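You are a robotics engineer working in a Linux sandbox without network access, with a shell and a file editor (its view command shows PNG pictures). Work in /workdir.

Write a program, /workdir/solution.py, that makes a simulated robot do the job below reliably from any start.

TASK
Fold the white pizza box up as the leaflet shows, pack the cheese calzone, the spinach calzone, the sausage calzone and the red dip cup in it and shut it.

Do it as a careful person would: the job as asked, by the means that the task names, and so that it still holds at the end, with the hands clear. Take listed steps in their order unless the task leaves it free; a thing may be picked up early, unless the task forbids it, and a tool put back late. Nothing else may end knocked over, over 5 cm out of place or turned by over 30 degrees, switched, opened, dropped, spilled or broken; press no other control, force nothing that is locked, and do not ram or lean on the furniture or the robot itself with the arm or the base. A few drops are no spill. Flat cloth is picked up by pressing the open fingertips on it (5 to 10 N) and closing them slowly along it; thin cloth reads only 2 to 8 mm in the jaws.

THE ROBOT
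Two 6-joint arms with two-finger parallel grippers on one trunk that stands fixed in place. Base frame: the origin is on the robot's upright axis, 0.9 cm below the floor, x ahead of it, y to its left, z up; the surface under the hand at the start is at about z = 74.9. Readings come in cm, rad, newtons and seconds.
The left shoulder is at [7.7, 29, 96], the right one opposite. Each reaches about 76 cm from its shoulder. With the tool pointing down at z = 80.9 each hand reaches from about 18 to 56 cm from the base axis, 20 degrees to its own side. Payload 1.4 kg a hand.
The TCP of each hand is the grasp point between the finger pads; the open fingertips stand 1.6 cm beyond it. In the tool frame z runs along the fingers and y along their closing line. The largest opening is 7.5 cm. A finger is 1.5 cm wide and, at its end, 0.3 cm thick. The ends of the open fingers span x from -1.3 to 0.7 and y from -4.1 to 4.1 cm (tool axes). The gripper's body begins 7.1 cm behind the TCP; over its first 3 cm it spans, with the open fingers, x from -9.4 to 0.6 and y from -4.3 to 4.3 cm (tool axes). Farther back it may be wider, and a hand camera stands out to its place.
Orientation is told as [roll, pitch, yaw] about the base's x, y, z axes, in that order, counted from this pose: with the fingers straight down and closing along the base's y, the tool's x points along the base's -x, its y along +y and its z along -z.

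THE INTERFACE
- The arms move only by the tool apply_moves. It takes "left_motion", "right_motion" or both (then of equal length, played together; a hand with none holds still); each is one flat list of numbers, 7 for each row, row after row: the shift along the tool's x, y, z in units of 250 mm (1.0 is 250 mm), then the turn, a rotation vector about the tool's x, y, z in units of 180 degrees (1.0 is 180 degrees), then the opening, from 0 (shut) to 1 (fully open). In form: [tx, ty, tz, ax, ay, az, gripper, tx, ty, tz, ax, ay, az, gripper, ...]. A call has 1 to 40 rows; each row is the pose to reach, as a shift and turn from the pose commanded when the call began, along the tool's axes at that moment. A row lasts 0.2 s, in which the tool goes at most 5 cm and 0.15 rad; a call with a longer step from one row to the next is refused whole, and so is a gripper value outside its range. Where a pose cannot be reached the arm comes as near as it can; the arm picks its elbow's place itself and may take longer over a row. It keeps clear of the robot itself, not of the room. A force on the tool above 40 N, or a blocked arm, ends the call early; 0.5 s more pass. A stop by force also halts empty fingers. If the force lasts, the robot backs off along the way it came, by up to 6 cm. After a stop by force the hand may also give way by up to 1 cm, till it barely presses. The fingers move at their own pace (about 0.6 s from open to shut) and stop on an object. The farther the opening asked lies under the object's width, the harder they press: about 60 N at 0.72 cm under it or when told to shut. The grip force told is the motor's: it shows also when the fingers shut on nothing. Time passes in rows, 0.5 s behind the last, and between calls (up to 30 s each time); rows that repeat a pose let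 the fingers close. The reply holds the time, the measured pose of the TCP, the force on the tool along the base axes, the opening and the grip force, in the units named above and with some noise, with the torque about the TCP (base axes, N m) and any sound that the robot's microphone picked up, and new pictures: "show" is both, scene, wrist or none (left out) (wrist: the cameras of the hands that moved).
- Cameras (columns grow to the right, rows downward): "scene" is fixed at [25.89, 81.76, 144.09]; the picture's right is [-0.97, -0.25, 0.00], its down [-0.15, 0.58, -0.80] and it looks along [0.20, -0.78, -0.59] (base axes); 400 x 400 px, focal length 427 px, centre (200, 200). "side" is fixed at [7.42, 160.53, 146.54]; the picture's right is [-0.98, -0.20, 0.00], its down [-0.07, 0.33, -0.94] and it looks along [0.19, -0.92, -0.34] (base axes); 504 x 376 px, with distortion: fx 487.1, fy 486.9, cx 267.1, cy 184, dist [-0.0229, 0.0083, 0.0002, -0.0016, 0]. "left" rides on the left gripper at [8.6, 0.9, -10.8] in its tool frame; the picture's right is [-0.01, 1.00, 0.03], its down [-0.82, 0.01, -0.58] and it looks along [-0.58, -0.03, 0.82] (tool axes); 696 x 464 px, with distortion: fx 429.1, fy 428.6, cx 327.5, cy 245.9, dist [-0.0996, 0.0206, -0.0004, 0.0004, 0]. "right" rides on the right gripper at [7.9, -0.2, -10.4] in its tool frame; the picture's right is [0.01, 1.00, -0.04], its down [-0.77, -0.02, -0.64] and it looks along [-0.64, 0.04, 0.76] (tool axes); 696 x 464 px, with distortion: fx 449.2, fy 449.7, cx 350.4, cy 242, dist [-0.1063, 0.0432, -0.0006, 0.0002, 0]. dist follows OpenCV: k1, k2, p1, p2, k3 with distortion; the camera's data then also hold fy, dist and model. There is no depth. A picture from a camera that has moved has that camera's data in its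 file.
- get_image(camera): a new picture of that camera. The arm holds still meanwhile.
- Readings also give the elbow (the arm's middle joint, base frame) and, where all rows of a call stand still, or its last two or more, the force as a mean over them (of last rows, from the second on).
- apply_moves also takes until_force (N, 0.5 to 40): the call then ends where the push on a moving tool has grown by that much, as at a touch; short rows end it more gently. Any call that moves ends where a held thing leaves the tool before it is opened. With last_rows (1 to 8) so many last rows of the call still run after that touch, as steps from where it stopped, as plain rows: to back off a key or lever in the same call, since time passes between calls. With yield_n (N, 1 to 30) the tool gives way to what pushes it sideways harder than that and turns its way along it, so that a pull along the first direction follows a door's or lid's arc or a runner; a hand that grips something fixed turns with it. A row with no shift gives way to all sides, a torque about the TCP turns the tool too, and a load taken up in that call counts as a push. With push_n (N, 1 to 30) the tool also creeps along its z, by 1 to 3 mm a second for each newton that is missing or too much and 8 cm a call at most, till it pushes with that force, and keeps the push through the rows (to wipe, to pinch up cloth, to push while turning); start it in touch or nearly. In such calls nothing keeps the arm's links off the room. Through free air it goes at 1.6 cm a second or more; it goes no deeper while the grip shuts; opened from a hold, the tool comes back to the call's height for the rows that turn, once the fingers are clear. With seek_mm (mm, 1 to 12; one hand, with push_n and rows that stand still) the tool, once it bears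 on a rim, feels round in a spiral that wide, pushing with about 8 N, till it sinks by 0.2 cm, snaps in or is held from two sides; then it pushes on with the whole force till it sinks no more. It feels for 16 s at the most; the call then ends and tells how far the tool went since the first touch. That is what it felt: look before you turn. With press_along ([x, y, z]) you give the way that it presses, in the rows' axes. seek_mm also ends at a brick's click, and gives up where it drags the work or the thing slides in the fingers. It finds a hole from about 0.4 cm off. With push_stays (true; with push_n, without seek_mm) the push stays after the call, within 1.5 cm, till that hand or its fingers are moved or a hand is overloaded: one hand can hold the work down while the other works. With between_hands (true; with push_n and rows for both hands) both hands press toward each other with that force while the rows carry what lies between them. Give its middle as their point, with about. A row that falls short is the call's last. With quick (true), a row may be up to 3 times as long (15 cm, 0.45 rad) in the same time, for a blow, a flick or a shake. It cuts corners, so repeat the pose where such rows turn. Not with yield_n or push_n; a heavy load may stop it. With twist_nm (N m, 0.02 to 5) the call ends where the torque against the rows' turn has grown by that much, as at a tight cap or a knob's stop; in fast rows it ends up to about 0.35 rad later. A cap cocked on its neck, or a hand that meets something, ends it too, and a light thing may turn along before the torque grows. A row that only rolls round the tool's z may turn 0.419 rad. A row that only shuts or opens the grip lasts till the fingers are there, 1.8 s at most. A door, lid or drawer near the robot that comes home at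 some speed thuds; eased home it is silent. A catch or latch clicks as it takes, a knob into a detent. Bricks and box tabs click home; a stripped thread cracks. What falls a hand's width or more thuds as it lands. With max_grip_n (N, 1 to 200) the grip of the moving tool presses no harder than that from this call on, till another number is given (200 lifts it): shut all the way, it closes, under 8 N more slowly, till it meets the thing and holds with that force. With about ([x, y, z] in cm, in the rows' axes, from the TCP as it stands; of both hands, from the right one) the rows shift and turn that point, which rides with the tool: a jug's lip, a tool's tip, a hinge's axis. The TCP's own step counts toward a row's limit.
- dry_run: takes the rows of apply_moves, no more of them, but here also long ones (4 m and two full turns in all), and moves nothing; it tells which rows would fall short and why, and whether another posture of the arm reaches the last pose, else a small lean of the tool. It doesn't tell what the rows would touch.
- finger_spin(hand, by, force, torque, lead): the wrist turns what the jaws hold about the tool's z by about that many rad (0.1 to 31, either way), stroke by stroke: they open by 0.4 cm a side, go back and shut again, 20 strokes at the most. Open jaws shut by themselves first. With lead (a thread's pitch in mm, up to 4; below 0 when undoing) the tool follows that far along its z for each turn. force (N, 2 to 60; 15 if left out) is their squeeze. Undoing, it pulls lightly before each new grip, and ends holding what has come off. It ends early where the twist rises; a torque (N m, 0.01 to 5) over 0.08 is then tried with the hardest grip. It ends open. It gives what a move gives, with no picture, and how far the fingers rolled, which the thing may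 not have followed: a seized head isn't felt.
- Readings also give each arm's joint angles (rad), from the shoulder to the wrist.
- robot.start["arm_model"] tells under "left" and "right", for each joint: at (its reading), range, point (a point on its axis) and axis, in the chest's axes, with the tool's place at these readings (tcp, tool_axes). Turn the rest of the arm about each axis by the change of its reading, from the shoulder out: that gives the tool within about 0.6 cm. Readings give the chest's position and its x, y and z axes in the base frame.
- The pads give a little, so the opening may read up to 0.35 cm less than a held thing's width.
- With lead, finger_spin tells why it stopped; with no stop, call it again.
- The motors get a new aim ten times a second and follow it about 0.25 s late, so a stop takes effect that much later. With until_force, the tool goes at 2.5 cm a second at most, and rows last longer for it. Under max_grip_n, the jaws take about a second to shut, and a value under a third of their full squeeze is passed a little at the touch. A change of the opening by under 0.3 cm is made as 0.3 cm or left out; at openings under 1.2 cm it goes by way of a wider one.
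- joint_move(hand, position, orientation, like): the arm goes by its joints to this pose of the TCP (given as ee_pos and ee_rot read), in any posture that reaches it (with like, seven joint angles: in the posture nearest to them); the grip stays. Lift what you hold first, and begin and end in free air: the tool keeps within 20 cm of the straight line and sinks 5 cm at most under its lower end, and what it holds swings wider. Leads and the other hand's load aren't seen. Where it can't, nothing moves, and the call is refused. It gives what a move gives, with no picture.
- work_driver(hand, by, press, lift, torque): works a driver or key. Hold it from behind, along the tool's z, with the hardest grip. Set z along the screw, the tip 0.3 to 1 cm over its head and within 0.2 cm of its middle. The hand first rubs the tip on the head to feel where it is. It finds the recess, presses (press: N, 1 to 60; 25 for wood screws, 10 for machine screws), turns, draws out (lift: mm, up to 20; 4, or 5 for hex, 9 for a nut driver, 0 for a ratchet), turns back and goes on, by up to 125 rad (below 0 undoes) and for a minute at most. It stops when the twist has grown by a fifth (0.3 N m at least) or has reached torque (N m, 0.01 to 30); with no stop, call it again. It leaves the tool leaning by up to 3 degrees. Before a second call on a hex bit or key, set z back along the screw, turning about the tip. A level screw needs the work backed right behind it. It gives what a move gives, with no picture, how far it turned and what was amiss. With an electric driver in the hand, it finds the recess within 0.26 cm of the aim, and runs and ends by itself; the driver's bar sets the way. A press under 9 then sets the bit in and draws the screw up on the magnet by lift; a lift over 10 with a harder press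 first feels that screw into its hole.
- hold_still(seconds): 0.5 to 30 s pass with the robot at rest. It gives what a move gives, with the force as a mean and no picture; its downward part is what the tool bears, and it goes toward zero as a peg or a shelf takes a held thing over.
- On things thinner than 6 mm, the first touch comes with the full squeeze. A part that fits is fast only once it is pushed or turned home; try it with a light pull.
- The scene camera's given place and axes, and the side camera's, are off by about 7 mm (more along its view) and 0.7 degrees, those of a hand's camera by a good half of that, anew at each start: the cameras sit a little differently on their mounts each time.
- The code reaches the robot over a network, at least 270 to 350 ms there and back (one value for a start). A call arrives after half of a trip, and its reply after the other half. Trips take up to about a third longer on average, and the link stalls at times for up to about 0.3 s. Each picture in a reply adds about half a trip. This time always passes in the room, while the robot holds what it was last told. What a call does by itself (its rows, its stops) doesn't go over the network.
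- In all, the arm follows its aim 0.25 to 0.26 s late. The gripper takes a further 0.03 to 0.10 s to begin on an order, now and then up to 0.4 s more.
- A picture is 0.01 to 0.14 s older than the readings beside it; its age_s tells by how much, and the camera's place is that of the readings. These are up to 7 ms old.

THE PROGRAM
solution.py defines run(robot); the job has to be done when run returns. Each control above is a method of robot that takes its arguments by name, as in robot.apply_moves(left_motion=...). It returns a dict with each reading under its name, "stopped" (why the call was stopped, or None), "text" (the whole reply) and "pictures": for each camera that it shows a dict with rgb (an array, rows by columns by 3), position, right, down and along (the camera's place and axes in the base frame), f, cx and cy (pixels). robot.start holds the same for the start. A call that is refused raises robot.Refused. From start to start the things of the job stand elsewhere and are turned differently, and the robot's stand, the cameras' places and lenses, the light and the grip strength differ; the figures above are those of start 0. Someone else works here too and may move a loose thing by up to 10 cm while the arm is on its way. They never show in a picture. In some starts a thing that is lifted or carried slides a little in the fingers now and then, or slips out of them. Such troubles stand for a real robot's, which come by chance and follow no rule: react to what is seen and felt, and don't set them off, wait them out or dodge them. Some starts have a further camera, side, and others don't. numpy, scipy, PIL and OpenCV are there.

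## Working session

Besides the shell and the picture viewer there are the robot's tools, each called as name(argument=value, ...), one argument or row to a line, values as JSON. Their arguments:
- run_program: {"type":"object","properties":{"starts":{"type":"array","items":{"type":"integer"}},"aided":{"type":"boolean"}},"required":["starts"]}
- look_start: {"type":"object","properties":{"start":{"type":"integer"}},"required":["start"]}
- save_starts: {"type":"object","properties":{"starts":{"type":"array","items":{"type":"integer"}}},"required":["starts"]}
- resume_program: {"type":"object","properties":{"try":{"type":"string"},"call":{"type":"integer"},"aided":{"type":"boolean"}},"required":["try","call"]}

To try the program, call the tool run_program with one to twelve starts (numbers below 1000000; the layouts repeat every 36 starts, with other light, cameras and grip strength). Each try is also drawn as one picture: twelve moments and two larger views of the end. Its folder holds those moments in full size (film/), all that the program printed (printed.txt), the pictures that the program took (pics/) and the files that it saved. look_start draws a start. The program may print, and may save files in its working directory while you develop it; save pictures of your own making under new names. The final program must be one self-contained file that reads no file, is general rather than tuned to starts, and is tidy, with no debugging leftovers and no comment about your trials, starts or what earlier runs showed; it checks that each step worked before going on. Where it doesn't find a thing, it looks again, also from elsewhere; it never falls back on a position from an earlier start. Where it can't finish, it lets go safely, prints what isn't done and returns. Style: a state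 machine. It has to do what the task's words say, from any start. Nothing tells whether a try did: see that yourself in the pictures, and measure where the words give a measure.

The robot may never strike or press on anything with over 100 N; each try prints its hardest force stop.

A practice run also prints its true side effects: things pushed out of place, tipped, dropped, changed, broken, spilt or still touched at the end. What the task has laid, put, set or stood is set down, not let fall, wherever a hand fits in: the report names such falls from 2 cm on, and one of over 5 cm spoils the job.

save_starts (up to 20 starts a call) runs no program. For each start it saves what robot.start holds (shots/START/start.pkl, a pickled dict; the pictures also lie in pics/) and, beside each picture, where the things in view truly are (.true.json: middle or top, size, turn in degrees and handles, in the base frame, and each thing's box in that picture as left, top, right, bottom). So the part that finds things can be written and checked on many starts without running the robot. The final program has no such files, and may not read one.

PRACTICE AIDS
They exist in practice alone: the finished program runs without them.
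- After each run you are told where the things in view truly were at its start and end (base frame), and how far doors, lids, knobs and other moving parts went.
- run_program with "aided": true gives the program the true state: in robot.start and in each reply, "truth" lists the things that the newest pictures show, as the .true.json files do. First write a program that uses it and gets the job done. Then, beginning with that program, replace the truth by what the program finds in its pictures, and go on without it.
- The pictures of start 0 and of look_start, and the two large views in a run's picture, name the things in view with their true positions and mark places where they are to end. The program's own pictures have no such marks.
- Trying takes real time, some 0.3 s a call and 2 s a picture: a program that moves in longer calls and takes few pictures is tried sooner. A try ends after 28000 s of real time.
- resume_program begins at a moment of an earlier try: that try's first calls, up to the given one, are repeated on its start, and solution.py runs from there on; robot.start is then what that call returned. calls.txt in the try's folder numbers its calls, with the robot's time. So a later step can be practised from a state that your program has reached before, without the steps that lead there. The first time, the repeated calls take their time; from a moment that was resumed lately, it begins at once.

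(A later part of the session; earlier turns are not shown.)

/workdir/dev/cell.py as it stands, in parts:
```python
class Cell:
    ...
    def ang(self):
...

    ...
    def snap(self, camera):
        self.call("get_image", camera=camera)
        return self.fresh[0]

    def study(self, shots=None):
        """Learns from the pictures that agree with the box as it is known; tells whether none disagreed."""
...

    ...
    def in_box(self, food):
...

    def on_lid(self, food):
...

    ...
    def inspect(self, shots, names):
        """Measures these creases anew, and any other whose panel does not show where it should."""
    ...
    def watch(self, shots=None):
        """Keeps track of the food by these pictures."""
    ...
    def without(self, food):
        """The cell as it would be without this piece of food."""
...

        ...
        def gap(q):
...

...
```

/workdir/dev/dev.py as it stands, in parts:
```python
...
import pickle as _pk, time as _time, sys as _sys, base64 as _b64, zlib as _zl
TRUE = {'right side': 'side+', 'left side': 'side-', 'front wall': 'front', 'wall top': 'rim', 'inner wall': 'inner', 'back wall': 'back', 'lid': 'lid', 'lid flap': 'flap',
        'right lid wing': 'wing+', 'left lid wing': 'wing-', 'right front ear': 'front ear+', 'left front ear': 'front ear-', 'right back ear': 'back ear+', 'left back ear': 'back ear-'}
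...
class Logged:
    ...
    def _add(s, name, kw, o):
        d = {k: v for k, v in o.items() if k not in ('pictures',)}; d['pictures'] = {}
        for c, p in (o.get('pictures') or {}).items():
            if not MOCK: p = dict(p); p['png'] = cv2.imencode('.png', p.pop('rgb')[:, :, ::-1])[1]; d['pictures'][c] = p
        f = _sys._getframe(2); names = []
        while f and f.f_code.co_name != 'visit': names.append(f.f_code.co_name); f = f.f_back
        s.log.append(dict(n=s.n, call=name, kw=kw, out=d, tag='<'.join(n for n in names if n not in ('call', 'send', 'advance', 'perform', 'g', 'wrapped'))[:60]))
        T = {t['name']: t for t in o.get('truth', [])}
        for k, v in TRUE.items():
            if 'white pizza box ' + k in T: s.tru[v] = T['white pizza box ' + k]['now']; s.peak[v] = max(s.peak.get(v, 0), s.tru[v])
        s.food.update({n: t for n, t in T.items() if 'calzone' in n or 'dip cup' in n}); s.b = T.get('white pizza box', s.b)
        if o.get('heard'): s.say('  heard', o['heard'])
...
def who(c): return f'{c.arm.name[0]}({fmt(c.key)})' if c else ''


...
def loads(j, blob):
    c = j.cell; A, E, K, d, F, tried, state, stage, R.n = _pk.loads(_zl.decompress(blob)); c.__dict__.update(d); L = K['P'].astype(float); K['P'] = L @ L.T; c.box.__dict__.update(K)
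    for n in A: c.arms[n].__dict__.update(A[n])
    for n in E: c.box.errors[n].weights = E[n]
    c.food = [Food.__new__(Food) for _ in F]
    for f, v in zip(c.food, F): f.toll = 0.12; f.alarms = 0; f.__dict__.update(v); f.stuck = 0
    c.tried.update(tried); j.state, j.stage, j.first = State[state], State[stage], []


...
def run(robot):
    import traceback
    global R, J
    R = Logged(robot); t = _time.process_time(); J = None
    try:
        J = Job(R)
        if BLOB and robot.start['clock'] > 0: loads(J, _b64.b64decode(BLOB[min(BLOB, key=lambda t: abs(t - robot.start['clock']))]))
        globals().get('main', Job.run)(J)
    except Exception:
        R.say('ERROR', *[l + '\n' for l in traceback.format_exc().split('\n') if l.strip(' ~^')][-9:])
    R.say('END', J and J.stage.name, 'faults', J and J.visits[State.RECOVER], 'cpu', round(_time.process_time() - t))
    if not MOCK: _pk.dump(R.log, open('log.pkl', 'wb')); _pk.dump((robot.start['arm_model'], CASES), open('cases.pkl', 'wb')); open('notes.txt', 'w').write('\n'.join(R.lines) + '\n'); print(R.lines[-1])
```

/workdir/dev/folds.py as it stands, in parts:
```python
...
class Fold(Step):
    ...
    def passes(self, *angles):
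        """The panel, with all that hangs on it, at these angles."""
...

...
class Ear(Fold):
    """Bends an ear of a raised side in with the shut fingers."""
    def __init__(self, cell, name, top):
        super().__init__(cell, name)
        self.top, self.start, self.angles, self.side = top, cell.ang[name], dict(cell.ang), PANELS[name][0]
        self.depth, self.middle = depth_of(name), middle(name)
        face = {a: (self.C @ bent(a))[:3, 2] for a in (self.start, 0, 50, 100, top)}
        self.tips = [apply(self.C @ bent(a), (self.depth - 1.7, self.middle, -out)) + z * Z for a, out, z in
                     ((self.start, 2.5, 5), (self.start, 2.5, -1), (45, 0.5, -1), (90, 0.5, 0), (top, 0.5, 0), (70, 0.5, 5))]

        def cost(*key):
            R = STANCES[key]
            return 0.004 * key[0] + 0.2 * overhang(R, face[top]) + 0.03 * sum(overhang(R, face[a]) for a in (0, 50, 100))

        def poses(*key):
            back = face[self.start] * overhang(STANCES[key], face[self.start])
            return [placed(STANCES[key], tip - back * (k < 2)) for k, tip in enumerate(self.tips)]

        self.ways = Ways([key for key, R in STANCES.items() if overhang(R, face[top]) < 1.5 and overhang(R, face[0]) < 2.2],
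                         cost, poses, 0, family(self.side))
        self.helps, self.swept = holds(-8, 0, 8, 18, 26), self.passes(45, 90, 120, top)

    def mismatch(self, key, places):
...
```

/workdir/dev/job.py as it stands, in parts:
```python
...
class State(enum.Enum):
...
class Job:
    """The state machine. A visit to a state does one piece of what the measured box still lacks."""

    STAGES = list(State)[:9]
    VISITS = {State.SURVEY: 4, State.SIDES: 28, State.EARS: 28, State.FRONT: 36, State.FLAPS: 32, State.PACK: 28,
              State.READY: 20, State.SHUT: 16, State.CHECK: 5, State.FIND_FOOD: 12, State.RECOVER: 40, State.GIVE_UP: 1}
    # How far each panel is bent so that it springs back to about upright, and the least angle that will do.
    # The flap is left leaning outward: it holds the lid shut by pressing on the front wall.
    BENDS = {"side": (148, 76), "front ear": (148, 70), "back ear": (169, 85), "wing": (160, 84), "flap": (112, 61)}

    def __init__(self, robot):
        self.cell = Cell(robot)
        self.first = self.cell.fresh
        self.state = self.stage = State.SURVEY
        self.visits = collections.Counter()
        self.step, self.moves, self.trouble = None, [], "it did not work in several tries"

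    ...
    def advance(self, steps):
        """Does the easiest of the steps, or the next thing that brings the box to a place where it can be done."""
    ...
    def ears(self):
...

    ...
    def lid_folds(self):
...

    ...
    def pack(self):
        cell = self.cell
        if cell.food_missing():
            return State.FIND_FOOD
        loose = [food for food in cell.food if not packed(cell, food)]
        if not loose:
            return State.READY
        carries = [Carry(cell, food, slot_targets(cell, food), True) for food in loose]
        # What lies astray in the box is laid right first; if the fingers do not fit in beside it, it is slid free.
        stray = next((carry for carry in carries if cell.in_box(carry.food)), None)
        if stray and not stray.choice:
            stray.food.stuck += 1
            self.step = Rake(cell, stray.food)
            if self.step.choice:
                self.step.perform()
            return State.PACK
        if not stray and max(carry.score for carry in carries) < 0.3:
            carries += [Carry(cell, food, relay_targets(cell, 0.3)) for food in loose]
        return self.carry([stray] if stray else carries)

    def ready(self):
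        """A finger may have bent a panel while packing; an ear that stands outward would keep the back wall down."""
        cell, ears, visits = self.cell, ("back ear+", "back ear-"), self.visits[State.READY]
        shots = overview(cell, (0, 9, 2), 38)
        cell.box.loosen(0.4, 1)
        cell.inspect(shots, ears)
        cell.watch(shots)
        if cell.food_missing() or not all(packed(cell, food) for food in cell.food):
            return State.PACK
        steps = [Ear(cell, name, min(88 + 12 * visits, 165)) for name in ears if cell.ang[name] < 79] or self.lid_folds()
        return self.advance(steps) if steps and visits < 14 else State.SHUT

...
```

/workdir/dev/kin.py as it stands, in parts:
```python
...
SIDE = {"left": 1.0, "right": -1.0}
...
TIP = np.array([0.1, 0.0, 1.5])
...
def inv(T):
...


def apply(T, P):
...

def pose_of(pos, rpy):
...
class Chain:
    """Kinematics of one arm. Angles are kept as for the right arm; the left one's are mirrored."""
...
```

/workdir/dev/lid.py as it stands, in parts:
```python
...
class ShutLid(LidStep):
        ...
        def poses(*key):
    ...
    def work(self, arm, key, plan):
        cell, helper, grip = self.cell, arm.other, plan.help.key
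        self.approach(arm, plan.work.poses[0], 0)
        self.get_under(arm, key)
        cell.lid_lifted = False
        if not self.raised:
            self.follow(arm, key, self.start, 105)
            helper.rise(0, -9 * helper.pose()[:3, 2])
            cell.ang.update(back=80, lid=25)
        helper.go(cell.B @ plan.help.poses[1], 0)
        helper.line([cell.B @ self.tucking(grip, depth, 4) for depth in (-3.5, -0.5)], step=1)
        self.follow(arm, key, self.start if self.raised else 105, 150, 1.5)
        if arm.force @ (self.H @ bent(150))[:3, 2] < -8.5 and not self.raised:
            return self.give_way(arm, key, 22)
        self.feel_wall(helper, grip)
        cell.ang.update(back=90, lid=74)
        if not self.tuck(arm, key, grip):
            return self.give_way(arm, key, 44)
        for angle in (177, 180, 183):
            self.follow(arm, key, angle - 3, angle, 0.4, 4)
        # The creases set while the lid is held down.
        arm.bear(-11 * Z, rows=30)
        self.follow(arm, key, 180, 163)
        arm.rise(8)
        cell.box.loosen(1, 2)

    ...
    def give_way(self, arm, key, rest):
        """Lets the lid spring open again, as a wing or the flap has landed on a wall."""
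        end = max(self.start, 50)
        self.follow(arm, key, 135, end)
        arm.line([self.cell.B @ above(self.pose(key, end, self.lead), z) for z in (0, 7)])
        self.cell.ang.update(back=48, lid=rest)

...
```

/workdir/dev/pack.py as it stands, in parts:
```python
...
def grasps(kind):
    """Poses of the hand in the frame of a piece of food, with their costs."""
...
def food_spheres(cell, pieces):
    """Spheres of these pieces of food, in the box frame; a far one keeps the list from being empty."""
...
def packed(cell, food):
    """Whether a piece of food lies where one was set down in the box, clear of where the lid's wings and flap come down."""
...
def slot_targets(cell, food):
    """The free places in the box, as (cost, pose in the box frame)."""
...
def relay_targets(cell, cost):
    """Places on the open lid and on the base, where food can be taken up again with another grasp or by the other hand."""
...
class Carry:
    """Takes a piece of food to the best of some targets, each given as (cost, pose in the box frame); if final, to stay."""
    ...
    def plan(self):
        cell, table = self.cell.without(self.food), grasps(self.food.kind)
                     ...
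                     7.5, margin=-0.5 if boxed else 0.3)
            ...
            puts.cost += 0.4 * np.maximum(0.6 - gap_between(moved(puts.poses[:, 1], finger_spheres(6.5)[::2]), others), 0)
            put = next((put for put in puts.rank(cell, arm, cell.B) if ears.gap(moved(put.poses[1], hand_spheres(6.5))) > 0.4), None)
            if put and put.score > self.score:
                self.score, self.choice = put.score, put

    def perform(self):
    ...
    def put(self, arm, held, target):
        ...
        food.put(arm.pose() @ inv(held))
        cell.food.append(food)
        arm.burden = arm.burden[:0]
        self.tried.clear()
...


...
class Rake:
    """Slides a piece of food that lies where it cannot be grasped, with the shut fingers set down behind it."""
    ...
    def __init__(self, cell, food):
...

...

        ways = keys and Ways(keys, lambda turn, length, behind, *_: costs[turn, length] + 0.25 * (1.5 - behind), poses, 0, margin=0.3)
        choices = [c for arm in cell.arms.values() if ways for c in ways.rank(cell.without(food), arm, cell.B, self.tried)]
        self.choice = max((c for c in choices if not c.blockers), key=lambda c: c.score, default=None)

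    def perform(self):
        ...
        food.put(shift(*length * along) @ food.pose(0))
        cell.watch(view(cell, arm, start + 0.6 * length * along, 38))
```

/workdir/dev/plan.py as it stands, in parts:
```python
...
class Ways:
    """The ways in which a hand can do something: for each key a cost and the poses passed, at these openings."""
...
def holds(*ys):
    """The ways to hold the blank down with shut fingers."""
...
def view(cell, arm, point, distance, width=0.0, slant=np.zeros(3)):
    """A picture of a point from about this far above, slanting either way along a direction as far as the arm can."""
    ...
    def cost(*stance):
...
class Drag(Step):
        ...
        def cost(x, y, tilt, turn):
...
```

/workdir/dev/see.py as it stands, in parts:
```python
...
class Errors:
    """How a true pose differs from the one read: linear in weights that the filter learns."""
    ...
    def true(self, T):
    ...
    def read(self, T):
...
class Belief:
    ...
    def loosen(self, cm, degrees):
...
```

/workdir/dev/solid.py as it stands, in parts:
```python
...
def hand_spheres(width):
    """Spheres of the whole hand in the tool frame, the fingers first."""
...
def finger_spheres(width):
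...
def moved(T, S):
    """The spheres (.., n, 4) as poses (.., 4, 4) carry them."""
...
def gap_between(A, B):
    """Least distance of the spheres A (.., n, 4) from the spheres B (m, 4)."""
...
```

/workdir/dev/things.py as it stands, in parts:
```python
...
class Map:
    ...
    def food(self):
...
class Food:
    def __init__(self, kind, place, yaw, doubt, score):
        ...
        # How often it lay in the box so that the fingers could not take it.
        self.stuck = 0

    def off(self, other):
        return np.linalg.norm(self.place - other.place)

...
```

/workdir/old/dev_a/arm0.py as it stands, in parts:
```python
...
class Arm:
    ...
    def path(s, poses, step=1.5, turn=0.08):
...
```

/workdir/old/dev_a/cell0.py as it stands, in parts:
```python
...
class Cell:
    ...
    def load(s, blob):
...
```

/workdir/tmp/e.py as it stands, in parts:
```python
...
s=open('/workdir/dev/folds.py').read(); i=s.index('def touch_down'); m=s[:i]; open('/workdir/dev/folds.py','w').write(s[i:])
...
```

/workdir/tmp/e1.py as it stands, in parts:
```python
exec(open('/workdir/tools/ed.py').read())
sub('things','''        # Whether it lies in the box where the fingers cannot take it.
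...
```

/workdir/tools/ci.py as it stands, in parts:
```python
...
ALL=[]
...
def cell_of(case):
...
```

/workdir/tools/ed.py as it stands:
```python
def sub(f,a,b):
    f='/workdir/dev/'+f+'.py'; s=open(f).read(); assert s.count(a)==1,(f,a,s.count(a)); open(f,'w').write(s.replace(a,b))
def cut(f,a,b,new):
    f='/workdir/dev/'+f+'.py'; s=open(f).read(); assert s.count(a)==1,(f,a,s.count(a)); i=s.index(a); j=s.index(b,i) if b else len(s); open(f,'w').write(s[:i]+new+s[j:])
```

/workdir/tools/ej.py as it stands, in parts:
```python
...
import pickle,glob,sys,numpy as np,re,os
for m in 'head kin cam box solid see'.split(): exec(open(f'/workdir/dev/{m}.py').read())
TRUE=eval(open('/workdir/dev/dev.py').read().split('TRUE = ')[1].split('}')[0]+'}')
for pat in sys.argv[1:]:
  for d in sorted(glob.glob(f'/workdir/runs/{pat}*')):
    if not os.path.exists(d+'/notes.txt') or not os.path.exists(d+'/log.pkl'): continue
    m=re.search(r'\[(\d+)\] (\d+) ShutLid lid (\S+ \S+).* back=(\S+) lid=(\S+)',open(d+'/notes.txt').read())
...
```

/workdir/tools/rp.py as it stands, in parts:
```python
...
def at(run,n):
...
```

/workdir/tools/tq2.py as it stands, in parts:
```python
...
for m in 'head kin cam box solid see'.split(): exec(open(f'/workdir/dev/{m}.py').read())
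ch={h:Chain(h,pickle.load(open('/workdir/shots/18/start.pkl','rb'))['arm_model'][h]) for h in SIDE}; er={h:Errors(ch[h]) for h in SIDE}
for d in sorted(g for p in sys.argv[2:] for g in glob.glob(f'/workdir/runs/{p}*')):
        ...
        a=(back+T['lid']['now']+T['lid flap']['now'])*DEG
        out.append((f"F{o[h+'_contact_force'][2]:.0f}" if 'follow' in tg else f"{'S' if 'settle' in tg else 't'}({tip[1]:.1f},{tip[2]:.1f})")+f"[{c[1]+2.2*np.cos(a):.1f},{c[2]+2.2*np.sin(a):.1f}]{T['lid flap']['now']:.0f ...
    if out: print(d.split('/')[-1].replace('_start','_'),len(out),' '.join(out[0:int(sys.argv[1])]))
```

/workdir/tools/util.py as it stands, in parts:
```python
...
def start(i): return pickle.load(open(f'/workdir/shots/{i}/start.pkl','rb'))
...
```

```bash
cd /workdir && cat > tmp/t1.py <<'E'
exec(open('/workdir/tools/rp.py').read())
J=at('100_start437',615); c=J.cell
f=[f for f in c.food if not c.in_box(f)][0]
r0=Ways.rank
def rank(s,cell,arm,B,tried=()):
    r=r0(s,cell,arm,B,tried); k=np.argsort(s.cost)[:3]
    print(arm.name,len(s.keys),len(r),[(s.keys[i],s.cost[i].round(2)) for i in k],[(x.key,round(x.score,2)) for x in r[:3]]); return r
Ways.rank=rank
T=slot_targets(c,f); k=Carry(c,f,T,True)
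o=food_spheres(c,c.without(f).food)
for _,t in T: print(gap_between(moved(t@grasps('calzone')[0,0,0,0,0][0],finger_spheres(6.5)),o))
E
export OMP_NUM_THREADS=1; python3 tmp/t1.py; grep -n "def gap_between" -A12 dev/solid.py
```

```text
left 686 19 [((0, 0, 0, 0, 0), np.float64(0.0)), ((180, 0, 0, 0, 0), np.float64(0.0)), ((180, 0, -5, 0, 0), np.float64(0.02))] [((0, 7, -30, 0, 0), np.float64(-0.01)), ((0, 14, -25, 0, 0), np.float64(-0.2)), ((0, 0, -40, 0, 1.2), np.float64(-0.24))]
left 38 0 [((0, 0, -40, 0, 1.2, 0), np.float64(1.46)), ((0, 7, -30, 0, 0, 1), np.float64(1.52)), ((0, 7, -30, 0, 0, 0), np.float64(1.53))] []
right 686 174 [((0, 0, 0, 0, 0), np.float64(0.0)), ((180, 0, 0, 0, 0), np.float64(0.0)), ((180, 0, -5, 0, 0), np.float64(0.02))] [((180, 0, -5, 0, 0), np.float64(0.98)), ((180, 0, -10, 0, 0), np.float64(0.96)), ((180, 0, -15, 0, 0), np.float64(0.94))]
right 348 0 [((180, 0, -5, 0, 1.2, 0), np.float64(0.43)), ((180, 0, -5, 0, 0, 0), np.float64(0.44)), ((180, 0, -10, 0, 1.2, 0), np.float64(0.45))] []
-0.17666569560620324
-0.23579875657493163
63:def gap_between(A, B):
64-    """Least distance of the spheres A (.., n, 4) from the spheres B (m, 4)."""
65-    d = (cdist(A[..., :3].reshape(-1, 3), B[:, :3]) - B[:, 3]).min(1)
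66-    return (d.reshape(A.shape[:-1]) - A[..., 3]).min(-1)
67-
68-
69-class Blocks:
70-    """Obstacles as turned blocks, each given as (pose, low corner, high corner)."""
71-
72-    def __init__(self, blocks):
73-        self.R = np.array([T[:3, :3] for T, _, _ in blocks])
74-        self.middle = np.array([apply(T, np.add(a, b) / 2) for T, a, b in blocks])
75-        self.half = np.array([np.subtract(b, a) / 2 for _, a, b in blocks])
```

```bash
cd /workdir && cat > tools/f150.py <<'E'
"""tip and force after the swing to 150"""
import pickle,glob,sys,numpy as np,zlib,os
for m in 'head kin cam box solid see'.split(): exec(open(f'/workdir/dev/{m}.py').read())
ch={h:Chain(h,pickle.load(open('/workdir/shots/18/start.pkl','rb'))['arm_model'][h]) for h in SIDE}; er={h:Errors(ch[h]) for h in SIDE}
for pat in sys.argv[1:]:
  for d in sorted(glob.glob(f'/workdir/runs/{pat}*')):
    if not os.path.exists(d+'/log.pkl'): continue
    L=pickle.load(open(d+'/log.pkl','rb')); st=None; tru={}; keys=re.findall(r'\[(\d+)\] (\d+) ShutLid lid (\S+)',open(d+'/notes.txt').read()); done=set()
    for p,e in zip(L,L[1:]):
        if 'state' in p: st=p['state']
        o=e['out']
        for t in o.get('truth',[]): tru[t['name'].replace('white pizza box ','')]=t.get('now')
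        if p['call']=='get_image' and 'follow' in e['tag'] and 'tuck' not in e['tag']:
            A,E,K=pickle.loads(zlib.decompress(st))[:3]; h=[k[:-7] for k in e['kw'] if 'motion' in k][0]
            er[h].weights=E[h]; T=inv(K['B'])@er[h].true(pose_of(o[h+'_ee_pos'],o[h+'_ee_rot']))@A[h]['offset']
            print(d[-12:],e['n'],[k[2] for k in keys if int(k[1])<e['n']<=int(k[0])],'from %.0f/%.0f'%(K['angles']['back'],K['angles']['lid']),apply(T,TIP).round(1),(K['B'][:3,:3].T@o[h+'_contact_force']).round(),tru.get('back wall'),tru.get('lid'))
E
export OMP_NUM_THREADS=1; python3 tools/f150.py 090 093 094 095 096 097 098 099 | cut -c5-
```

```text
start360 619 ['r(30,-1,0,11.5)'] from 3/0 [-0.5  0.7 10.9] [5. 6. 1.] 90.5 60.3
start360 623 ['r(30,-1,0,11.5)'] from 3/0 [-0.5 -0.3  8.4] [4. 6. 1.] 90.5 74.8
start373 636 ['r(20,-1,0,11.5)'] from 0/0 [-0.   0.4 11.1] [5. 7. 1.] 90.5 58.9
start373 640 ['r(20,-1,0,11.5)'] from 0/0 [-0.  -0.6  8.6] [5. 7. 1.] 90.5 73.0
start373 667 ['r(0,-1,-4,10)'] from 85/92 [ 4.7  2.5 10.1] [ 5.  5. -1.] 87.5 91.1
start373 670 ['r(0,-1,-4,10)'] from 85/92 [4.9 1.6 8. ] [ 7.  7. -0.] 87.5 91.1
start373 698 ['r(30,-1,4,13)'] from 89/87 [-4.3 -0.3 11.6] [ 5.  6. -1.] 87.7 92.9
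start373 701 ['r(30,-1,4,13)'] from 89/87 [-4.1 -1.4  8.9] [ 5.  6. -1.] 87.7 92.9
start373 726 ['r(10,-1,0,10)'] from 86/92 [-0.4  2.7 10. ] [7. 5. 0.] 87.5 91.3
start373 729 ['r(10,-1,0,10)'] from 86/92 [-0.4  1.7  7.9] [ 7.  6. -0.] 87.5 91.3
start377 710 ['r(30,-1,0,11.5)'] from 6/0 [-0.8  0.6 12.3] [3. 5. 1.] 90.5 55.8
start377 714 ['r(30,-1,0,11.5)'] from 6/0 [-0.7 -0.6  9.9] [4. 7. 1.] 90.5 68.7
start377 739 ['r(20,-1,0,10)'] from 85/93 [-0.7  2.5 11. ] [ 5.  6. -1.] 87.7 93.3
start377 743 ['r(20,-1,0,10)'] from 85/93 [-0.7  1.6  9. ] [ 6.  7. -2.] 87.7 93.3
start377 767 ['r(20,-1,-4,13)'] from 85/92 [ 3.5 -0.2 12.4] [ 4.  7. -2.] 87.5 91.0
start377 770 ['r(20,-1,-4,13)'] from 85/92 [ 3.5 -1.4  9.7] [5. 7. 0.] 87.5 91.0
start377 793 ['r(10,-1,-4,10)'] from 86/93 [ 3.5  2.3 10.6] [ 4.  6. -0.] 87.7 93.6
start377 796 ['r(10,-1,-4,10)'] from 86/93 [3.5 1.3 8.7] [6. 7. 0.] 87.7 93.6
start377 818 ['r(30,-1,0,13)'] from 85/93 [-0.5  0.  12.2] [ 5.  7. -1.] 87.6 91.3
start377 822 ['r(30,-1,0,13)'] from 85/93 [-0.4 -1.2  9.6] [ 5.  7. -1.] 87.6 91.3
start378 548 ['r(0,-1,-4,11.5)'] from 4/0 [ 4.6  0.6 12. ] [ 5.  5. -1.] 90.4 55.7
start378 551 ['r(0,-1,-4,11.5)'] from 4/0 [ 4.6 -0.6  9.4] [5. 5. 0.] 90.4 69.8
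start380 641 ['r(30,-1,0,11.5)'] from 5/0 [-0.8  0.6 12.4] [4. 6. 0.] 90.5 54.6
start380 645 ['r(30,-1,0,11.5)'] from 5/0 [-0.7 -0.6  9.9] [4. 7. 1.] 90.5 67.6
start382 722 ['r(30,-1,0,10)'] from 4/0 [-1.   2.  11.6] [4. 6. 1.] 90.5 54.6
start382 725 ['r(30,-1,0,10)'] from 4/0 [-1.   1.1  9.7] [5. 7. 1.] 90.5 67.0
start382 757 ['r(30,-1,-4,13)'] from 87/91 [ 3.3 -0.4 12.5] [ 5.  7. -1.] 87.6 92.0
start382 760 ['r(30,-1,-4,13)'] from 87/91 [ 3.2 -1.6  9.9] [5. 8. 0.] 87.6 92.0
start383 629 ['r(30,-1,0,10)'] from 5/0 [-0.8  1.8 11.7] [5. 6. 1.] 90.5 53.9
start383 633 ['r(30,-1,0,10)'] from 5/0 [-0.7  0.8  9.6] [4. 7. 1.] 90.5 66.8
start384 587 ['r(30,-1,0,10)'] from 4/0 [-0.8  2.  11.7] [4. 7. 1.] 90.5 54.0
start384 590 ['r(30,-1,0,10)'] from 4/0 [-0.8  0.9  9.5] [5. 6. 0.] 90.5 67.9
start385 561 ['r(30,-1,0,11.5)'] from 7/0 [-0.5  0.8 11.3] [4. 7. 2.] 0.0 119.7
start385 564 ['r(30,-1,0,11.5)'] from 7/0 [-0.5 -0.3  9.5] [5. 7. 4.] 0.0 125.2
start385 608 ['r(30,-1,-4,13)'] from 41/39 [ 3.6 -0.6 11.9] [4. 7. 0.] 16.3 124.3
start385 612 ['r(30,-1,-4,13)'] from 41/39 [ 3.1 -2.2 10.6] [4. 8. 3.] 16.3 125.0
start385 668 ['r(20,-1,0,10)'] from 38/56 [-1.   1.9 11.6] [4. 5. 1.] 18.5 119.8
start385 672 ['r(20,-1,0,10)'] from 38/56 [-1.   0.9  9.9] [5. 7. 1.] 18.5 125.4
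start386 568 ['r(30,-1,0,11.5)'] from 5/0 [-0.8  0.4 12.4] [3. 5. 2.] 90.5 56.1
start386 573 ['r(30,-1,0,11.5)'] from 5/0 [-0.8 -0.8 10.1] [4. 7. 1.] 90.5 69.2
start398 609 ['r(20,-1,0,10)'] from 3/0 [-0.3  1.6 10.7] [5. 6. 1.] 90.5 58.7
start398 629 ['r(20,-1,0,10)'] from 3/0 [-0.4  1.1  8.9] [-4. -7.  1.] 88.2 93.6
start399 617 ['r(30,-1,0,11.5)'] from 3/0 [-0.5  0.6 11.5] [4. 5. 1.] 90.5 59.9
start399 634 ['r(30,-1,0,11.5)'] from 3/0 [-0.  -0.8  8.7] [-5. -7. -0.] 88.0 93.9
start399 654 ['r(20,-1,-4,10)'] from 86/90 [3.7 6.5 7.8] [ 4.  5. -0.] 88.0 93.9
start399 670 ['r(20,-1,-4,10)'] from 86/90 [3.9 0.9 8.2] [-4. -6. -0.] 87.6 91.7
start400 635 ['r(0,-1,0,11.5)'] from 4/0 [ 1.   0.6 10.4] [4. 5. 1.] 90.5 62.7
start400 650 ['r(0,-1,0,11.5)'] from 4/0 [ 0.9 -1.   8.8] [-6. -6.  0.] 90.5 90.7
start400 671 ['r(10,-1,0,10)'] from 87/91 [-0.3  6.4  7.5] [4. 4. 0.] 87.5 90.7
start400 687 ['r(10,-1,0,10)'] from 87/91 [-0.1  0.7  8.3] [-5. -5.  0.] 87.5 90.9
start401 647 ['r(30,-1,0,11.5)'] from 3/0 [-0.7  0.6 12.3] [4. 6. 0.] 90.5 56.2
start401 662 ['r(30,-1,0,11.5)'] from 3/0 [-0.3  0.1  9.3] [-3. -7. -0.] 90.5 93.5
start403 561 ['r(30,-1,0,11.5)'] from 6/0 [-0.7  0.9 11.2] [4. 6. 0.] 90.5 59.5
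start403 577 ['r(30,-1,0,11.5)'] from 6/0 [-0.3 -0.6  9.2] [-4. -6. -0.] 90.5 94.0
start405 573 ['r(30,-1,0,11.5)'] from 6/0 [-0.6  0.7 11.2] [4. 5. 2.] 90.5 59.7
start405 632 ['r(30,-1,0,11.5)'] from 6/0 [-0.3 -0.4  9. ] [-5. -6.  0.] 90.5 80.8
start405 647 ['r(20,-1,-4,10)'] from 84/60 [3.4 6.5 7.9] [4. 4. 1.] 86.6 67.3
start405 673 ['r(20,-1,-4,10)'] from 84/60 [3.8 1.1 8.2] [-5. -6. -0.] 89.0 81.1
start405 690 ['r(30,-1,-4,13)'] from 86/65 [4.4 5.2 8.1] [2. 4. 2.] 85.2 71.4
start405 708 ['r(30,-1,-4,13)'] from 86/65 [ 4.  -2.6  9.3] [-3. -6.  0.] 85.3 94.3
start405 748 ['r(10,-1,0,11.5)'] from 99/52 [-0.7  5.3  8.2] [ 6.  3. -1.] 84.2 66.5
start405 766 ['r(10,-1,0,11.5)'] from 99/52 [-1.  -1.4  9.5] [-7. -6.  1.] 84.6 76.6
start405 781 ['r(0,-1,-4,13)'] from 84/69 [4.4 6.  8.2] [ 5.  3. -1.] 84.5 67.9
start405 797 ['r(0,-1,-4,13)'] from 84/69 [ 4.4 -2.1  9.5] [-6. -5. -0.] 84.5 77.9
start406 613 ['r(30,-1,0,11.5)'] from 2/0 [-0.9  0.6 12.4] [4. 7. 0.] 90.5 55.3
start406 637 ['r(30,-1,0,11.5)'] from 2/0 [-0.5 -0.2  9.7] [-4. -7.  0.] 90.5 94.1
start407 620 ['r(0,-1,0,13)'] from 6/0 [ 0.8 -0.4 12.4] [7. 4. 0.] 90.5 56.3
start407 635 ['r(0,-1,0,13)'] from 6/0 [ 1.  -1.8  9.2] [-5. -6. -0.] 90.5 91.2
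start407 649 ['r(10,-1,0,11.5)'] from 86/92 [-0.5  6.1  8.2] [ 5.  4. -0.] 87.6 91.2
start407 663 ['r(10,-1,0,11.5)'] from 86/92 [-0.3 -0.4  9.1] [-4. -4. -1.] 90.5 91.1
start408 650 ['r(0,-1,0,11.5)'] from 5/0 [ 0.8  0.6 11.6] [4. 4. 1.] 90.5 58.3
start408 702 ['r(0,-1,0,11.5)'] from 5/0 [ 1.  -0.3  9. ] [-6. -6.  0.] 90.5 80.4
start408 716 ['r(10,-1,0,10)'] from 94/47 [-0.8  6.2  8.2] [4. 4. 1.] 84.8 66.9
start408 744 ['r(10,-1,0,10)'] from 94/47 [-0.6  0.8  8.6] [-4. -5.  0.] 88.1 80.1
start408 758 ['r(10,-1,4,13)'] from 90/51 [-4.8  6.1  8.3] [5. 3. 0.] 84.5 68.0
start408 773 ['r(10,-1,4,13)'] from 90/51 [-4.6 -2.1  9.7] [-6. -5.  1.] 84.5 79.4
start408 788 ['r(-10,-1,-4,11.5)'] from 84/63 [4.6 6.3 8.2] [5. 2. 1.] 84.8 69.4
start408 803 ['r(-10,-1,-4,11.5)'] from 84/63 [ 4.6 -0.4  9. ] [-6. -4. -0.] 84.8 80.7
start408 817 ['r(0,-1,-4,13)'] from 84/67 [4.6 6.2 8.2] [ 2.  3. -0.] 84.4 67.6
start408 832 ['r(0,-1,-4,13)'] from 84/67 [ 4.6 -2.2  9.5] [-5. -4. -0.] 84.4 79.8
start415 742 ['r(10,-1,0,11.5)'] from 9/0 [-0.6  1.  11.3] [ 5.  5. -1.] 3.4 -4.3
start415 756 ['r(10,-1,0,11.5)'] from 9/0 [-0.6 -0.   8.8] [-5. -6.  0.] 3.5 -4.3
start415 834 ['r(0,-1,0,10)'] from 0/0 [ 0.4  1.9 11.3] [6. 5. 1.] 90.5 54.6
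start415 859 ['r(0,-1,0,10)'] from 0/0 [0.8 0.9 8.9] [-6. -4.  0.] 89.9 91.9
start424 621 ['r(10,-1,0,11.5)'] from 5/0 [-0.6  0.8 12. ] [4. 3. 1.] 90.5 57.5
start424 660 ['r(10,-1,0,11.5)'] from 5/0 [-0.4 -0.1  9.3] [-5. -6. -0.] 90.5 78.6
start424 675 ['r(0,-1,0,10)'] from 87/55 [0.4 6.3 8.1] [6. 3. 1.] 85.8 66.5
start424 702 ['r(0,-1,0,10)'] from 87/55 [0.8 0.9 8.5] [-6. -2.  0.] 87.6 80.7
start424 716 ['r(10,-1,4,13)'] from 84/66 [-4.7  6.3  8.1] [6. 2. 0.] 84.6 68.1
start424 733 ['r(10,-1,4,13)'] from 84/66 [-4.6 -2.2  9.3] [-5. -2. -1.] 84.6 80.0
start424 747 ['r(20,-1,-4,11.5)'] from 84/67 [3.3 6.4 8.4] [ 1.  2. -3.] 84.4 67.1
start424 762 ['r(20,-1,-4,11.5)'] from 84/67 [ 3.5 -0.4  9.2] [-4. -3. -1.] 84.3 79.0
start424 776 ['r(30,-1,4,13)'] from 85/66 [-4.6  6.   8.6] [ 0.  0. -2.] 84.3 67.0
start424 792 ['r(30,-1,4,13)'] from 85/66 [-4.3 -2.   9.7] [-4. -2. -1.] 84.4 78.6
start429 629 ['r(30,-1,0,11.5)'] from 3/0 [-0.8  0.4 12.3] [3. 6. 1.] 90.5 56.8
start405 576 ['r(30,-1,0,10)'] from 6/0 [-0.6  1.9 10.7] [4. 6. 2.] 90.5 58.4
start408 655 ['r(0,-1,0,10)'] from 5/0 [ 0.5  1.7 11.3] [5. 4. 1.] 90.5 56.7
start424 622 ['r(10,-1,-4,11.5)'] from 5/0 [ 3.4  0.6 11.8] [5. 3. 1.] 90.5 57.4
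start424 669 ['r(0,-1,0,10)'] from 51/51 [0.5 6.5 8. ] [5. 3. 0.] 88.5 59.6
start429 638 ['r(10,-1,0,10)'] from 2/0 [-0.7  2.1 11.4] [3. 3. 2.] 90.5 55.5
start424 621 ['r(20,-1,0,10)'] from 3/0 [-0.9  1.8 11.5] [ 5.  5. -0.] 90.5 54.9
start432 624 ['r(20,-1,-4,11.5)'] from 4/0 [ 3.3  0.3 12.3] [4. 6. 1.] 88.5 56.0
start432 670 ['r(30,-1,0,10)'] from 90/8 [-0.6  6.1  8.5] [4. 4. 0.] 87.7 94.1
start433 570 ['r(10,-1,-4,11.5)'] from 3/0 [ 3.5  0.8 10.8] [5. 6. 1.] 89.0 60.1
start434 657 ['r(30,-1,0,10)'] from 0/0 [-0.7  1.9 11.7] [4. 6. 2.] 90.5 53.6
start435 610 ['r(0,-1,-4,11.5)'] from 3/0 [ 4.4  0.8 11.5] [7. 5. 0.] 90.5 59.5
start436 646 ['r(0,-1,0,10)'] from 4/0 [ 0.8  1.8 10.9] [4. 4. 1.] 90.5 57.6
start437 610 ['r(20,-1,-4,11.5)'] from 3/0 [ 3.2  0.6 12.3] [3. 6. 0.] 90.4 54.9
start438 612 ['r(30,-1,0,10)'] from 3/0 [-6.2  6.7 14. ] [ 2. 15. 12.] 38.2 77.4
start438 638 ['r(30,-1,0,11.5)'] from 18/29 [-0.9  0.  12.3] [3. 6. 2.] 36.6 104.5
start438 686 ['r(20,-1,-4,10)'] from 41/52 [ 3.3 10.5  6.8] [ 4. 11.  5.] 48.4 76.8
start439 581 ['r(20,-1,-4,11.5)'] from 3/0 [ 3.6  0.9 10.8] [4. 6. 1.] 89.3 61.3
start440 617 ['r(20,-1,0,10)'] from 4/0 [-0.7  1.8 11.2] [4. 6. 1.] 90.5 56.6
start441 579 ['r(30,-1,0,10)'] from 3/0 [-1.   1.8 11.9] [4. 6. 0.] 90.5 52.8
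start442 568 ['r(20,-1,0,10)'] from 3/0 [-1.   2.1 11.5] [5. 6. 1.] 90.5 55.3
start438 627 ['r(30,-1,0,11.5)'] from 18/29 [-1.6 11.6  6.2] [ 3. 14.  4.] 41.8 73.8
```

```bash
cd /workdir && cat > tmp/t2.py <<'E'
GLOB='09[38]'
exec(open('/workdir/tools/ci.py').read())
for case in ALL:
    if case['names']!=['back ear+','back ear-']: continue
    c,S=cell_of(case); b=dict(c.ang); c.inspect(S,case['names'])
    print(case['id'],*['%.0f(%.0f<%.0f)'%(case['tru'][n],c.ang[n],b[n]) for n in case['names']],end=' | ',flush=True)
E
export OMP_NUM_THREADS=1; timeout 570 python3 tmp/t2.py; grep -h -A3 READY runs/09*/notes.txt | grep " Ear " | cut -c1-200
```

```text
93.398:575 86(87<86) 87(89<88) | 93.399:579 89(90<88) 88(89<88) | 93.400:577 90(89<90) 89(87<89) | 93.400:591 90(92<89) 89(89<91) | 93.401:603 90(92<91) 88(89<90) | 93.401:614 90(88<92) 88(89<85) | 93.403:528 85(87<86) 87(87<88) | 93.405:538 88(86<88) 86(85<86) | 93.406:580 90(90<90) 86(85<85) | 93.407:579 93(91<93) 86(85<86) | 93.408:594 91(93<92) 85(86<86) | 93.415:678 95(95<92) 90(89<88) | 93.415:701 95(95<95) 90(89<89) | 93.424:564 89(89<88) 90(92<90) | 93.429:596 89(90<91) 86(85<86) | 98.424:577 90(92<89) 89(89<89) | 98.424:588 90(91<89) 89(89<89) | 98.432:590 89(88<90) 89(86<89) | 98.433:532 88(89<88) 90(89<89) | 98.434:623 89(89<90) 88(88<90) | 98.435:575 83(84<85) 89(89<90) | 98.436:605 89(90<88) 88(89<89) | 98.437:576 85(86<82) 91(91<91) | 98.438:577 88(87<88) 85(84<85) | 98.439:530 89(90<89) 87(86<86) | 98.439:543 89(89<87) 87(86<85) | 98.440:571 88(88<88) 86(87<86) | 98.440:583 88(87<88) 86(86<86) | 98.441:545 88(89<87) 89(89<89) | 98.442:535 86(86<88) 87(87<88) | 
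```

```bash
cd /workdir && cat > tmp/e2.py <<'E'
exec(open('/workdir/tools/ed.py').read())
sub('job','"back ear": (169, 85)','"back ear": (169, 87)')
sub('job','''        steps = [Ear(cell, name, min(88 + 12 * visits, 165)) for name in ears if cell.ang[name] < 79] or self.lid_folds()
''','''        steps = [Ear(cell, name, min(92 + 10 * visits, 165)) for name in ears
                 if cell.ang[name] < max(86 - 2 * visits, 79)] or self.lid_folds()
''')
sub('folds','''        self.helps, self.swept = holds(-8, 0, 8, 18, 26), self.passes(45, 90, 120, top)
''','''        # A mere nudge is too light to slide the box.
        if top - self.start > 35:
            self.helps, self.swept = holds(-8, 0, 8, 18, 26), self.passes(45, 90, 120, top)
''')
sub('lid',"[:3, 2] < -8.5 and not self.raised:","[:3, 2] < -7.5:")
sub('lid','"""Lets the lid spring open again, as a wing or the flap has landed on a wall."""','"""Lets the lid spring open again, as it has met a wall."""')
sub('things','''        self.stuck = 0
''','''        self.stuck = 0
        # How often it has been set down on the lid to be taken up anew.
        self.relays = 0
''')
sub('dev','f.toll = 0.12; f.alarms = 0;','f.toll = 0.12; f.alarms = f.relays = 0;')
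sub('pack','''        cell.food.append(food)
        arm.burden''','''        food.relays += cell.on_lid(food)
        cell.food.append(food)
        arm.burden''')
sub('job','Carry(cell, food, relay_targets(cell, 0.3)) for food in loose','Carry(cell, food, relay_targets(cell.without(food), 0.3 + 0.45 * food.relays)) for food in loose')
sub('pack','''            put = next((put for put in puts.rank(cell, arm, cell.B) if ears.gap(moved(put.poses[1], hand_spheres(6.5))) > 0.4), None)
            if put and put.score > self.score:
                self.score, self.choice = put.score, put
''','''            # No cost rules out the last free place in the box.
            least = self.final * puts.cost.min()
            puts.cost -= least
            put = next((put for put in puts.rank(cell, arm, cell.B) if ears.gap(moved(put.poses[1], hand_spheres(6.5))) > 0.4), None)
            if put and put.score - least > self.score:
                self.score, self.choice = put.score - least, put
''')
sub('pack','''        ways = keys and Ways(keys, lambda turn, length, behind, *_: costs[turn, length] + 0.25 * (1.5 - behind), poses, 0, margin=0.3)
''','''        room = -0.8 if cell.in_box(food) else 1.5
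        ways = keys and Ways(keys, lambda turn, length, behind, *_: costs[turn, length] + 0.25 * abs(room - behind), poses, 0, margin=0.3)
''')
sub('pack','''        cell.watch(view(cell, arm, start + 0.6 * length * along, 38))''','''        shots = view(cell, arm, start + 0.6 * length * along, 38)
        if cell.in_box(food):
            cell.box.loosen(1.5, 3)
            cell.study(shots)
        cell.watch(shots)''')
E
python3 tmp/e2.py && cat > dev/x11.py <<'E'
def main(j):
    if j.state is State.READY or all(packed(j.cell, f) for f in j.cell.food):
        j.stage = State.READY
        j.advance([Ear(j.cell, "back ear-", 102)])
    j.run()
E
export OMP_NUM_THREADS=1; cat > tmp/t1.py <<'E'
exec(open('/workdir/tools/rp.py').read())
J=at('100_start437',615); c=J.cell
f=[f for f in c.food if not c.in_box(f)][0]
k=Carry(c,f,slot_targets(c,f),True); print(k.score,who(k.choice))
k=Carry(c,f,relay_targets(c.without(f),0.75)); print(k.score,who(k.choice))
J=at('098_start437',509); c=J.cell
f=[f for f in c.food if c.in_box(f) and f.kind=='calzone'][0]
r=Rake(c,f); print(r.choice and (who(r.choice), r.choice.score))
E
python3 tmp/t1.py; python3 tools/mock.py 0 3 2>&1 | tail -4; ./blob 098_start437 509 098_start438 576 && ./mk blob x8 x11; cat tools/mock.py | head -5
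```

```text
-0.7253399563820109 l(0,14,-25,0,0,1)
0.22999999999999998 r(180,0,-5,0,0,3)
('r(280,2,-0.8,51,270,0)', np.float64(1.5620224409239944))
0 [1] END SURVEY faults 0 cpu 0 moves 0 carries 0
3 [1] END SURVEY faults 0 cpu 0 moves 0 carries 0
/workdir/runs/098_start437 509 resume at 508 1549.4
/workdir/runs/098_start438 574 resume at 574 1669.0
"""Kinematic stand-in for smoke tests: python3 tools/mock.py START"""
import sys; sys.path.insert(0,'/workdir/tools')
from util import *
import os
os.chdir('/workdir/tmp')
```

```bash
cd /workdir && ls -la solution.py && grep -c "relays" solution.py && cat dev/x11.py
```

```text
-rw-r--r-- 1 agent agent 750937 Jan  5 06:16 solution.py
4
def main(j):
    if j.state is State.READY or all(packed(j.cell, f) for f in j.cell.food):
        j.stage = State.READY
        j.advance([Ear(j.cell, "back ear-", 102)])
    j.run()
```

resume_program(
  try="098_start438",
  call=574,
  aided=true,
)

```text
start 438: the program ran to its end; ended at 1984 s after 88 calls; force stops 0; side effects: none; picture: runs/102_start438/film.png
truly, at the start (base frame, cm): white pizza box middle [43.3, -10.7, 73.7], turned 155.0 degrees; cheese calzone middle [39.5, 21.7, 74.5], turned 51.0 degrees; white pizza box inside top [43.2, -10.9, 73.8], turned 155.0 degrees; spinach calzone middle [45.3, -64.2, 74.5], turned 74.0 degrees; sausage calzone middle [55.2, 15.6, 74.5], turned -79.0 degrees; red dip cup middle [25.7, -58.2, 74.8], turned 47.0 degrees; white pizza box right side middle [31.6, -5.4, 73.7], turned to 0.0 degrees (shut 90.0, open 0.0); white pizza box right front ear middle [37.1, 6.7, 73.7], turned to -0.0 degrees (shut 90.0, open 0.0); white pizza box lid middle [32.4, -34.5, 73.7], turned to 0.0 degrees (shut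 90.0, open 0.0); white pizza box right back ear middle [26.1, -17.4, 73.7], turned to 0.0 degrees (shut 90.0, open 0.0); white pizza box back wall middle [37.7, -22.8, 73.7], turned to -0.0 degrees (shut 90.0, open 0.0); white pizza box front wall middle [48.8, 1.4, 73.7], turned to -0.0 degrees (shut 90.0, open 0.0); white pizza box right lid wing middle [21.5, -29.9, 73.7], turned to 0.0 degrees (shut 90.0, open 0.0); white pizza box left lid wing middle [43.0, -39.7, 73.7], turned to 0.0 degrees (shut 90.0, open 0.0); white pizza box wall top middle [50.1, 4.1, 73.7], turned to -0.0 degrees (shut 90.0, open 0.0); white pizza box lid flap middle [27.3, -45.7, 73.7], turned to 0.0 degrees (shut 90.0, open 0.0)
truly, at the end (base frame, cm): white pizza box middle [43.3, 15.1, 73.7], turned 175.0 degrees; cheese calzone middle [48.3, 11.1, 74.8], turned 84.0 degrees; white pizza box inside top [43.3, 14.9, 73.8], turned 175.0 degrees; spinach calzone middle [45.6, 20.2, 74.8], turned 175.0 degrees; sausage calzone middle [38.5, 17.9, 74.8], turned -98.0 degrees; red dip cup middle [37.4, 8.4, 75.1], turned 72.0 degrees; white pizza box right front ear middle [37.0, 26.0, 76.3], turned to 89.6 degrees (shut 90.0, open 0.0); white pizza box wall top middle [44.2, 25.4, 79.0], turned to 80.6 degrees (shut 90.0, open 0.0); white pizza box front wall middle [44.2, 25.8, 76.3], turned to 89.5 degrees (shut 90.0, open 0.0); white pizza box inner wall middle [44.1, 25.1, 76.5], turned to 98.5 degrees (shut 90.0, open 0.0); white pizza box lid flap middle [44.1, 24.7, 76.1], turned to 88.4 degrees (shut 90.0, open 0.0); white pizza box right side middle [33.2, 15.9, 76.3], turned to 89.4 degrees (shut 90.0, open 0.0); white pizza box right lid wing middle [33.6, 15.7, 76.5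], turned to 89.5 degrees (shut 90.0, open 0.0); white pizza box left front ear middle [51.4, 24.8, 76.3], turned to 89.6 degrees (shut 90.0, open 0.0); white pizza box lid middle [43.3, 14.6, 78.6], turned to 91.9 degrees (shut 90.0, open 0.0); white pizza box left lid wing middle [52.8, 14.1, 76.5], turned to 94.5 degrees (shut 90.0, open 0.0)
truly, parts that move: white pizza box right side turns from 90 (shut) to 0 (open) degrees: 0 at the start, 0 to 145.7 on the way, 89.4 at the end; white pizza box right front ear turns from 90 (shut) to 0 (open) degrees: -0 at the start, -25.9 to 153.3 on the way, 89.6 at the end; white pizza box lid turns from 90 (shut) to 0 (open) degrees: 0 at the start, -3.8 to 91.9 on the way, 91.9 at the end; white pizza box right back ear turns from 90 (shut) to 0 (open) degrees: 0 at the start, -25.8 to 168.9 on the way, 89.6 at the end; white pizza box back wall turns from 90 (shut) to 0 (open) degrees: -0 at the start, -0.4 to 90 on the way, 90 at the end; white pizza box front wall turns from 90 (shut) to 0 (open) degrees: -0 at the start, -9.4 to 91.3 on the way, 89.5 at the end; white pizza box right lid wing turns from 90 (shut) to 0 (open) degrees: 0 at the start, 0 to 172 on the way, 89.5 at the end; white pizza box left lid wing turns from 90 (shut) to 0 (open) degrees: 0 at the start, 0 to 165.7 on the way, 94.5 at the end
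[662] END CHECK faults 0 cpu 57
```

resume_program(
  try="098_start437",
  call=508,
  aided=true,
)

```text
start 437: the program ran to its end; ended at 2256 s after 244 calls; force stops 2, the hardest at 43 N; side effects: calzone cheese was dropped, not set down; cheese calzone was let fall 6 cm into its place; picture: runs/103_start437/film.png
truly, at the start (base frame, cm): white pizza box middle [33.0, 17.0, 75.0], turned -177.0 degrees; cheese calzone middle [51.8, 42.2, 75.9], turned -169.0 degrees; white pizza box inside top [33.0, 16.8, 75.2], turned -177.0 degrees; spinach calzone middle [38.9, -45.2, 75.9], turned 125.0 degrees; sausage calzone middle [24.7, 43.5, 75.9], turned 169.0 degrees; red dip cup middle [41.9, -27.5, 76.2], turned -160.0 degrees; white pizza box right lid wing middle [22.6, -10.1, 75.0], turned to 0.0 degrees (shut 90.0, open 0.0); white pizza box lid middle [34.3, -9.1, 75.0], turned to 0.0 degrees (shut 90.0, open 0.0); white pizza box right back ear middle [20.9, 3.1, 75.0], turned to 0.0 degrees (shut 90.0, open 0.0); white pizza box back wall middle [33.7, 3.6, 75.0], turned to -0.0 degrees (shut 90.0, open 0.0); white pizza box lid flap middle [35.0, -21.5, 75.0], turned to 0.0 degrees (shut 90.0, open 0.0); white pizza box right side middle [20.2, 16.3, 75.0], turned to 0.0 degrees (shut 90.0, open 0.0); white pizza box left lid wing middle [46.2, -8.9, 75.0], turned to 0.0 degrees (shut 90.0, open 0.0); white pizza box front wall middle [32.3, 30.3, 75.0], turned to -0.0 degrees (shut 90.0, open 0.0); white pizza box right front ear middle [19.5, 29.5, 75.0], turned to -0.0 degrees (shut 90.0, open 0.0); white pizza box wall top middle [32.1, 33.3, 75.0], turned to -0.0 degrees (shut 90.0, open 0.0)
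truly, at the end (base frame, cm): white pizza box middle [40.0, 6.2, 75.0], turned -179.0 degrees; cheese calzone middle [35.3, 12.9, 76.2], turned 180.0 degrees; white pizza box inside top [40.0, 6.1, 75.2], turned -179.0 degrees; spinach calzone middle [43.8, 11.3, 76.2], turned 1.0 degrees; sausage calzone middle [45.2, 2.5, 76.2], turned -88.0 degrees; white pizza box wall top middle [39.9, 16.6, 80.4], turned to 81.4 degrees (shut 90.0, open 0.0); white pizza box front wall middle [39.9, 16.9, 77.7], turned to 89.5 degrees (shut 90.0, open 0.0); white pizza box inner wall middle [39.9, 16.2, 77.8], turned to 97.8 degrees (shut 90.0, open 0.0); white pizza box lid flap middle [39.9, 15.9, 77.5], turned to 88.7 degrees (shut 90.0, open 0.0); filling hopper middle [59.4, -62.2, 78.1], turned 94.0 degrees; white pizza box right side middle [29.9, 6.1, 77.7], turned to 89.4 degrees (shut 90.0, open 0.0); white pizza box right lid wing middle [30.3, 5.9, 77.9], turned to 88.1 degrees (shut 90.0, open 0.0); white pizza box lid middle [40.1, 5.8, 80.0], turned to 91.6 degrees (shut 90.0, open 0.0)
truly, parts that move: white pizza box right lid wing turns from 90 (shut) to 0 (open) degrees: 0 at the start, 0 to 95.5 on the way, 88.1 at the end; white pizza box lid turns from 90 (shut) to 0 (open) degrees: 0 at the start, -3.4 to 91.6 on the way, 91.6 at the end; white pizza box right back ear turns from 90 (shut) to 0 (open) degrees: 0 at the start, 0 to 90.1 on the way, 89.8 at the end; white pizza box back wall turns from 90 (shut) to 0 (open) degrees: -0 at the start, -2.1 to 90.5 on the way, 90.2 at the end; white pizza box lid flap turns from 90 (shut) to 0 (open) degrees: 0 at the start, 0 to 122 on the way, 88.7 at the end; white pizza box right side turns from 90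 (shut) to 0 (open) degrees: 0 at the start, 0 to 89.4 on the way, 89.4 at the end; white pizza box left lid wing turns from 90 (shut) to 0 (open) degrees: 0 at the start, 0 to 99.2 on the way, 93.9 at the end; white pizza box front wall turns from 90 (shut) to 0 (open) degrees: -0 at the start, -0 to 89.6 on the way, 89.5 at the end
[753] END CHECK faults 2 cpu 112
```

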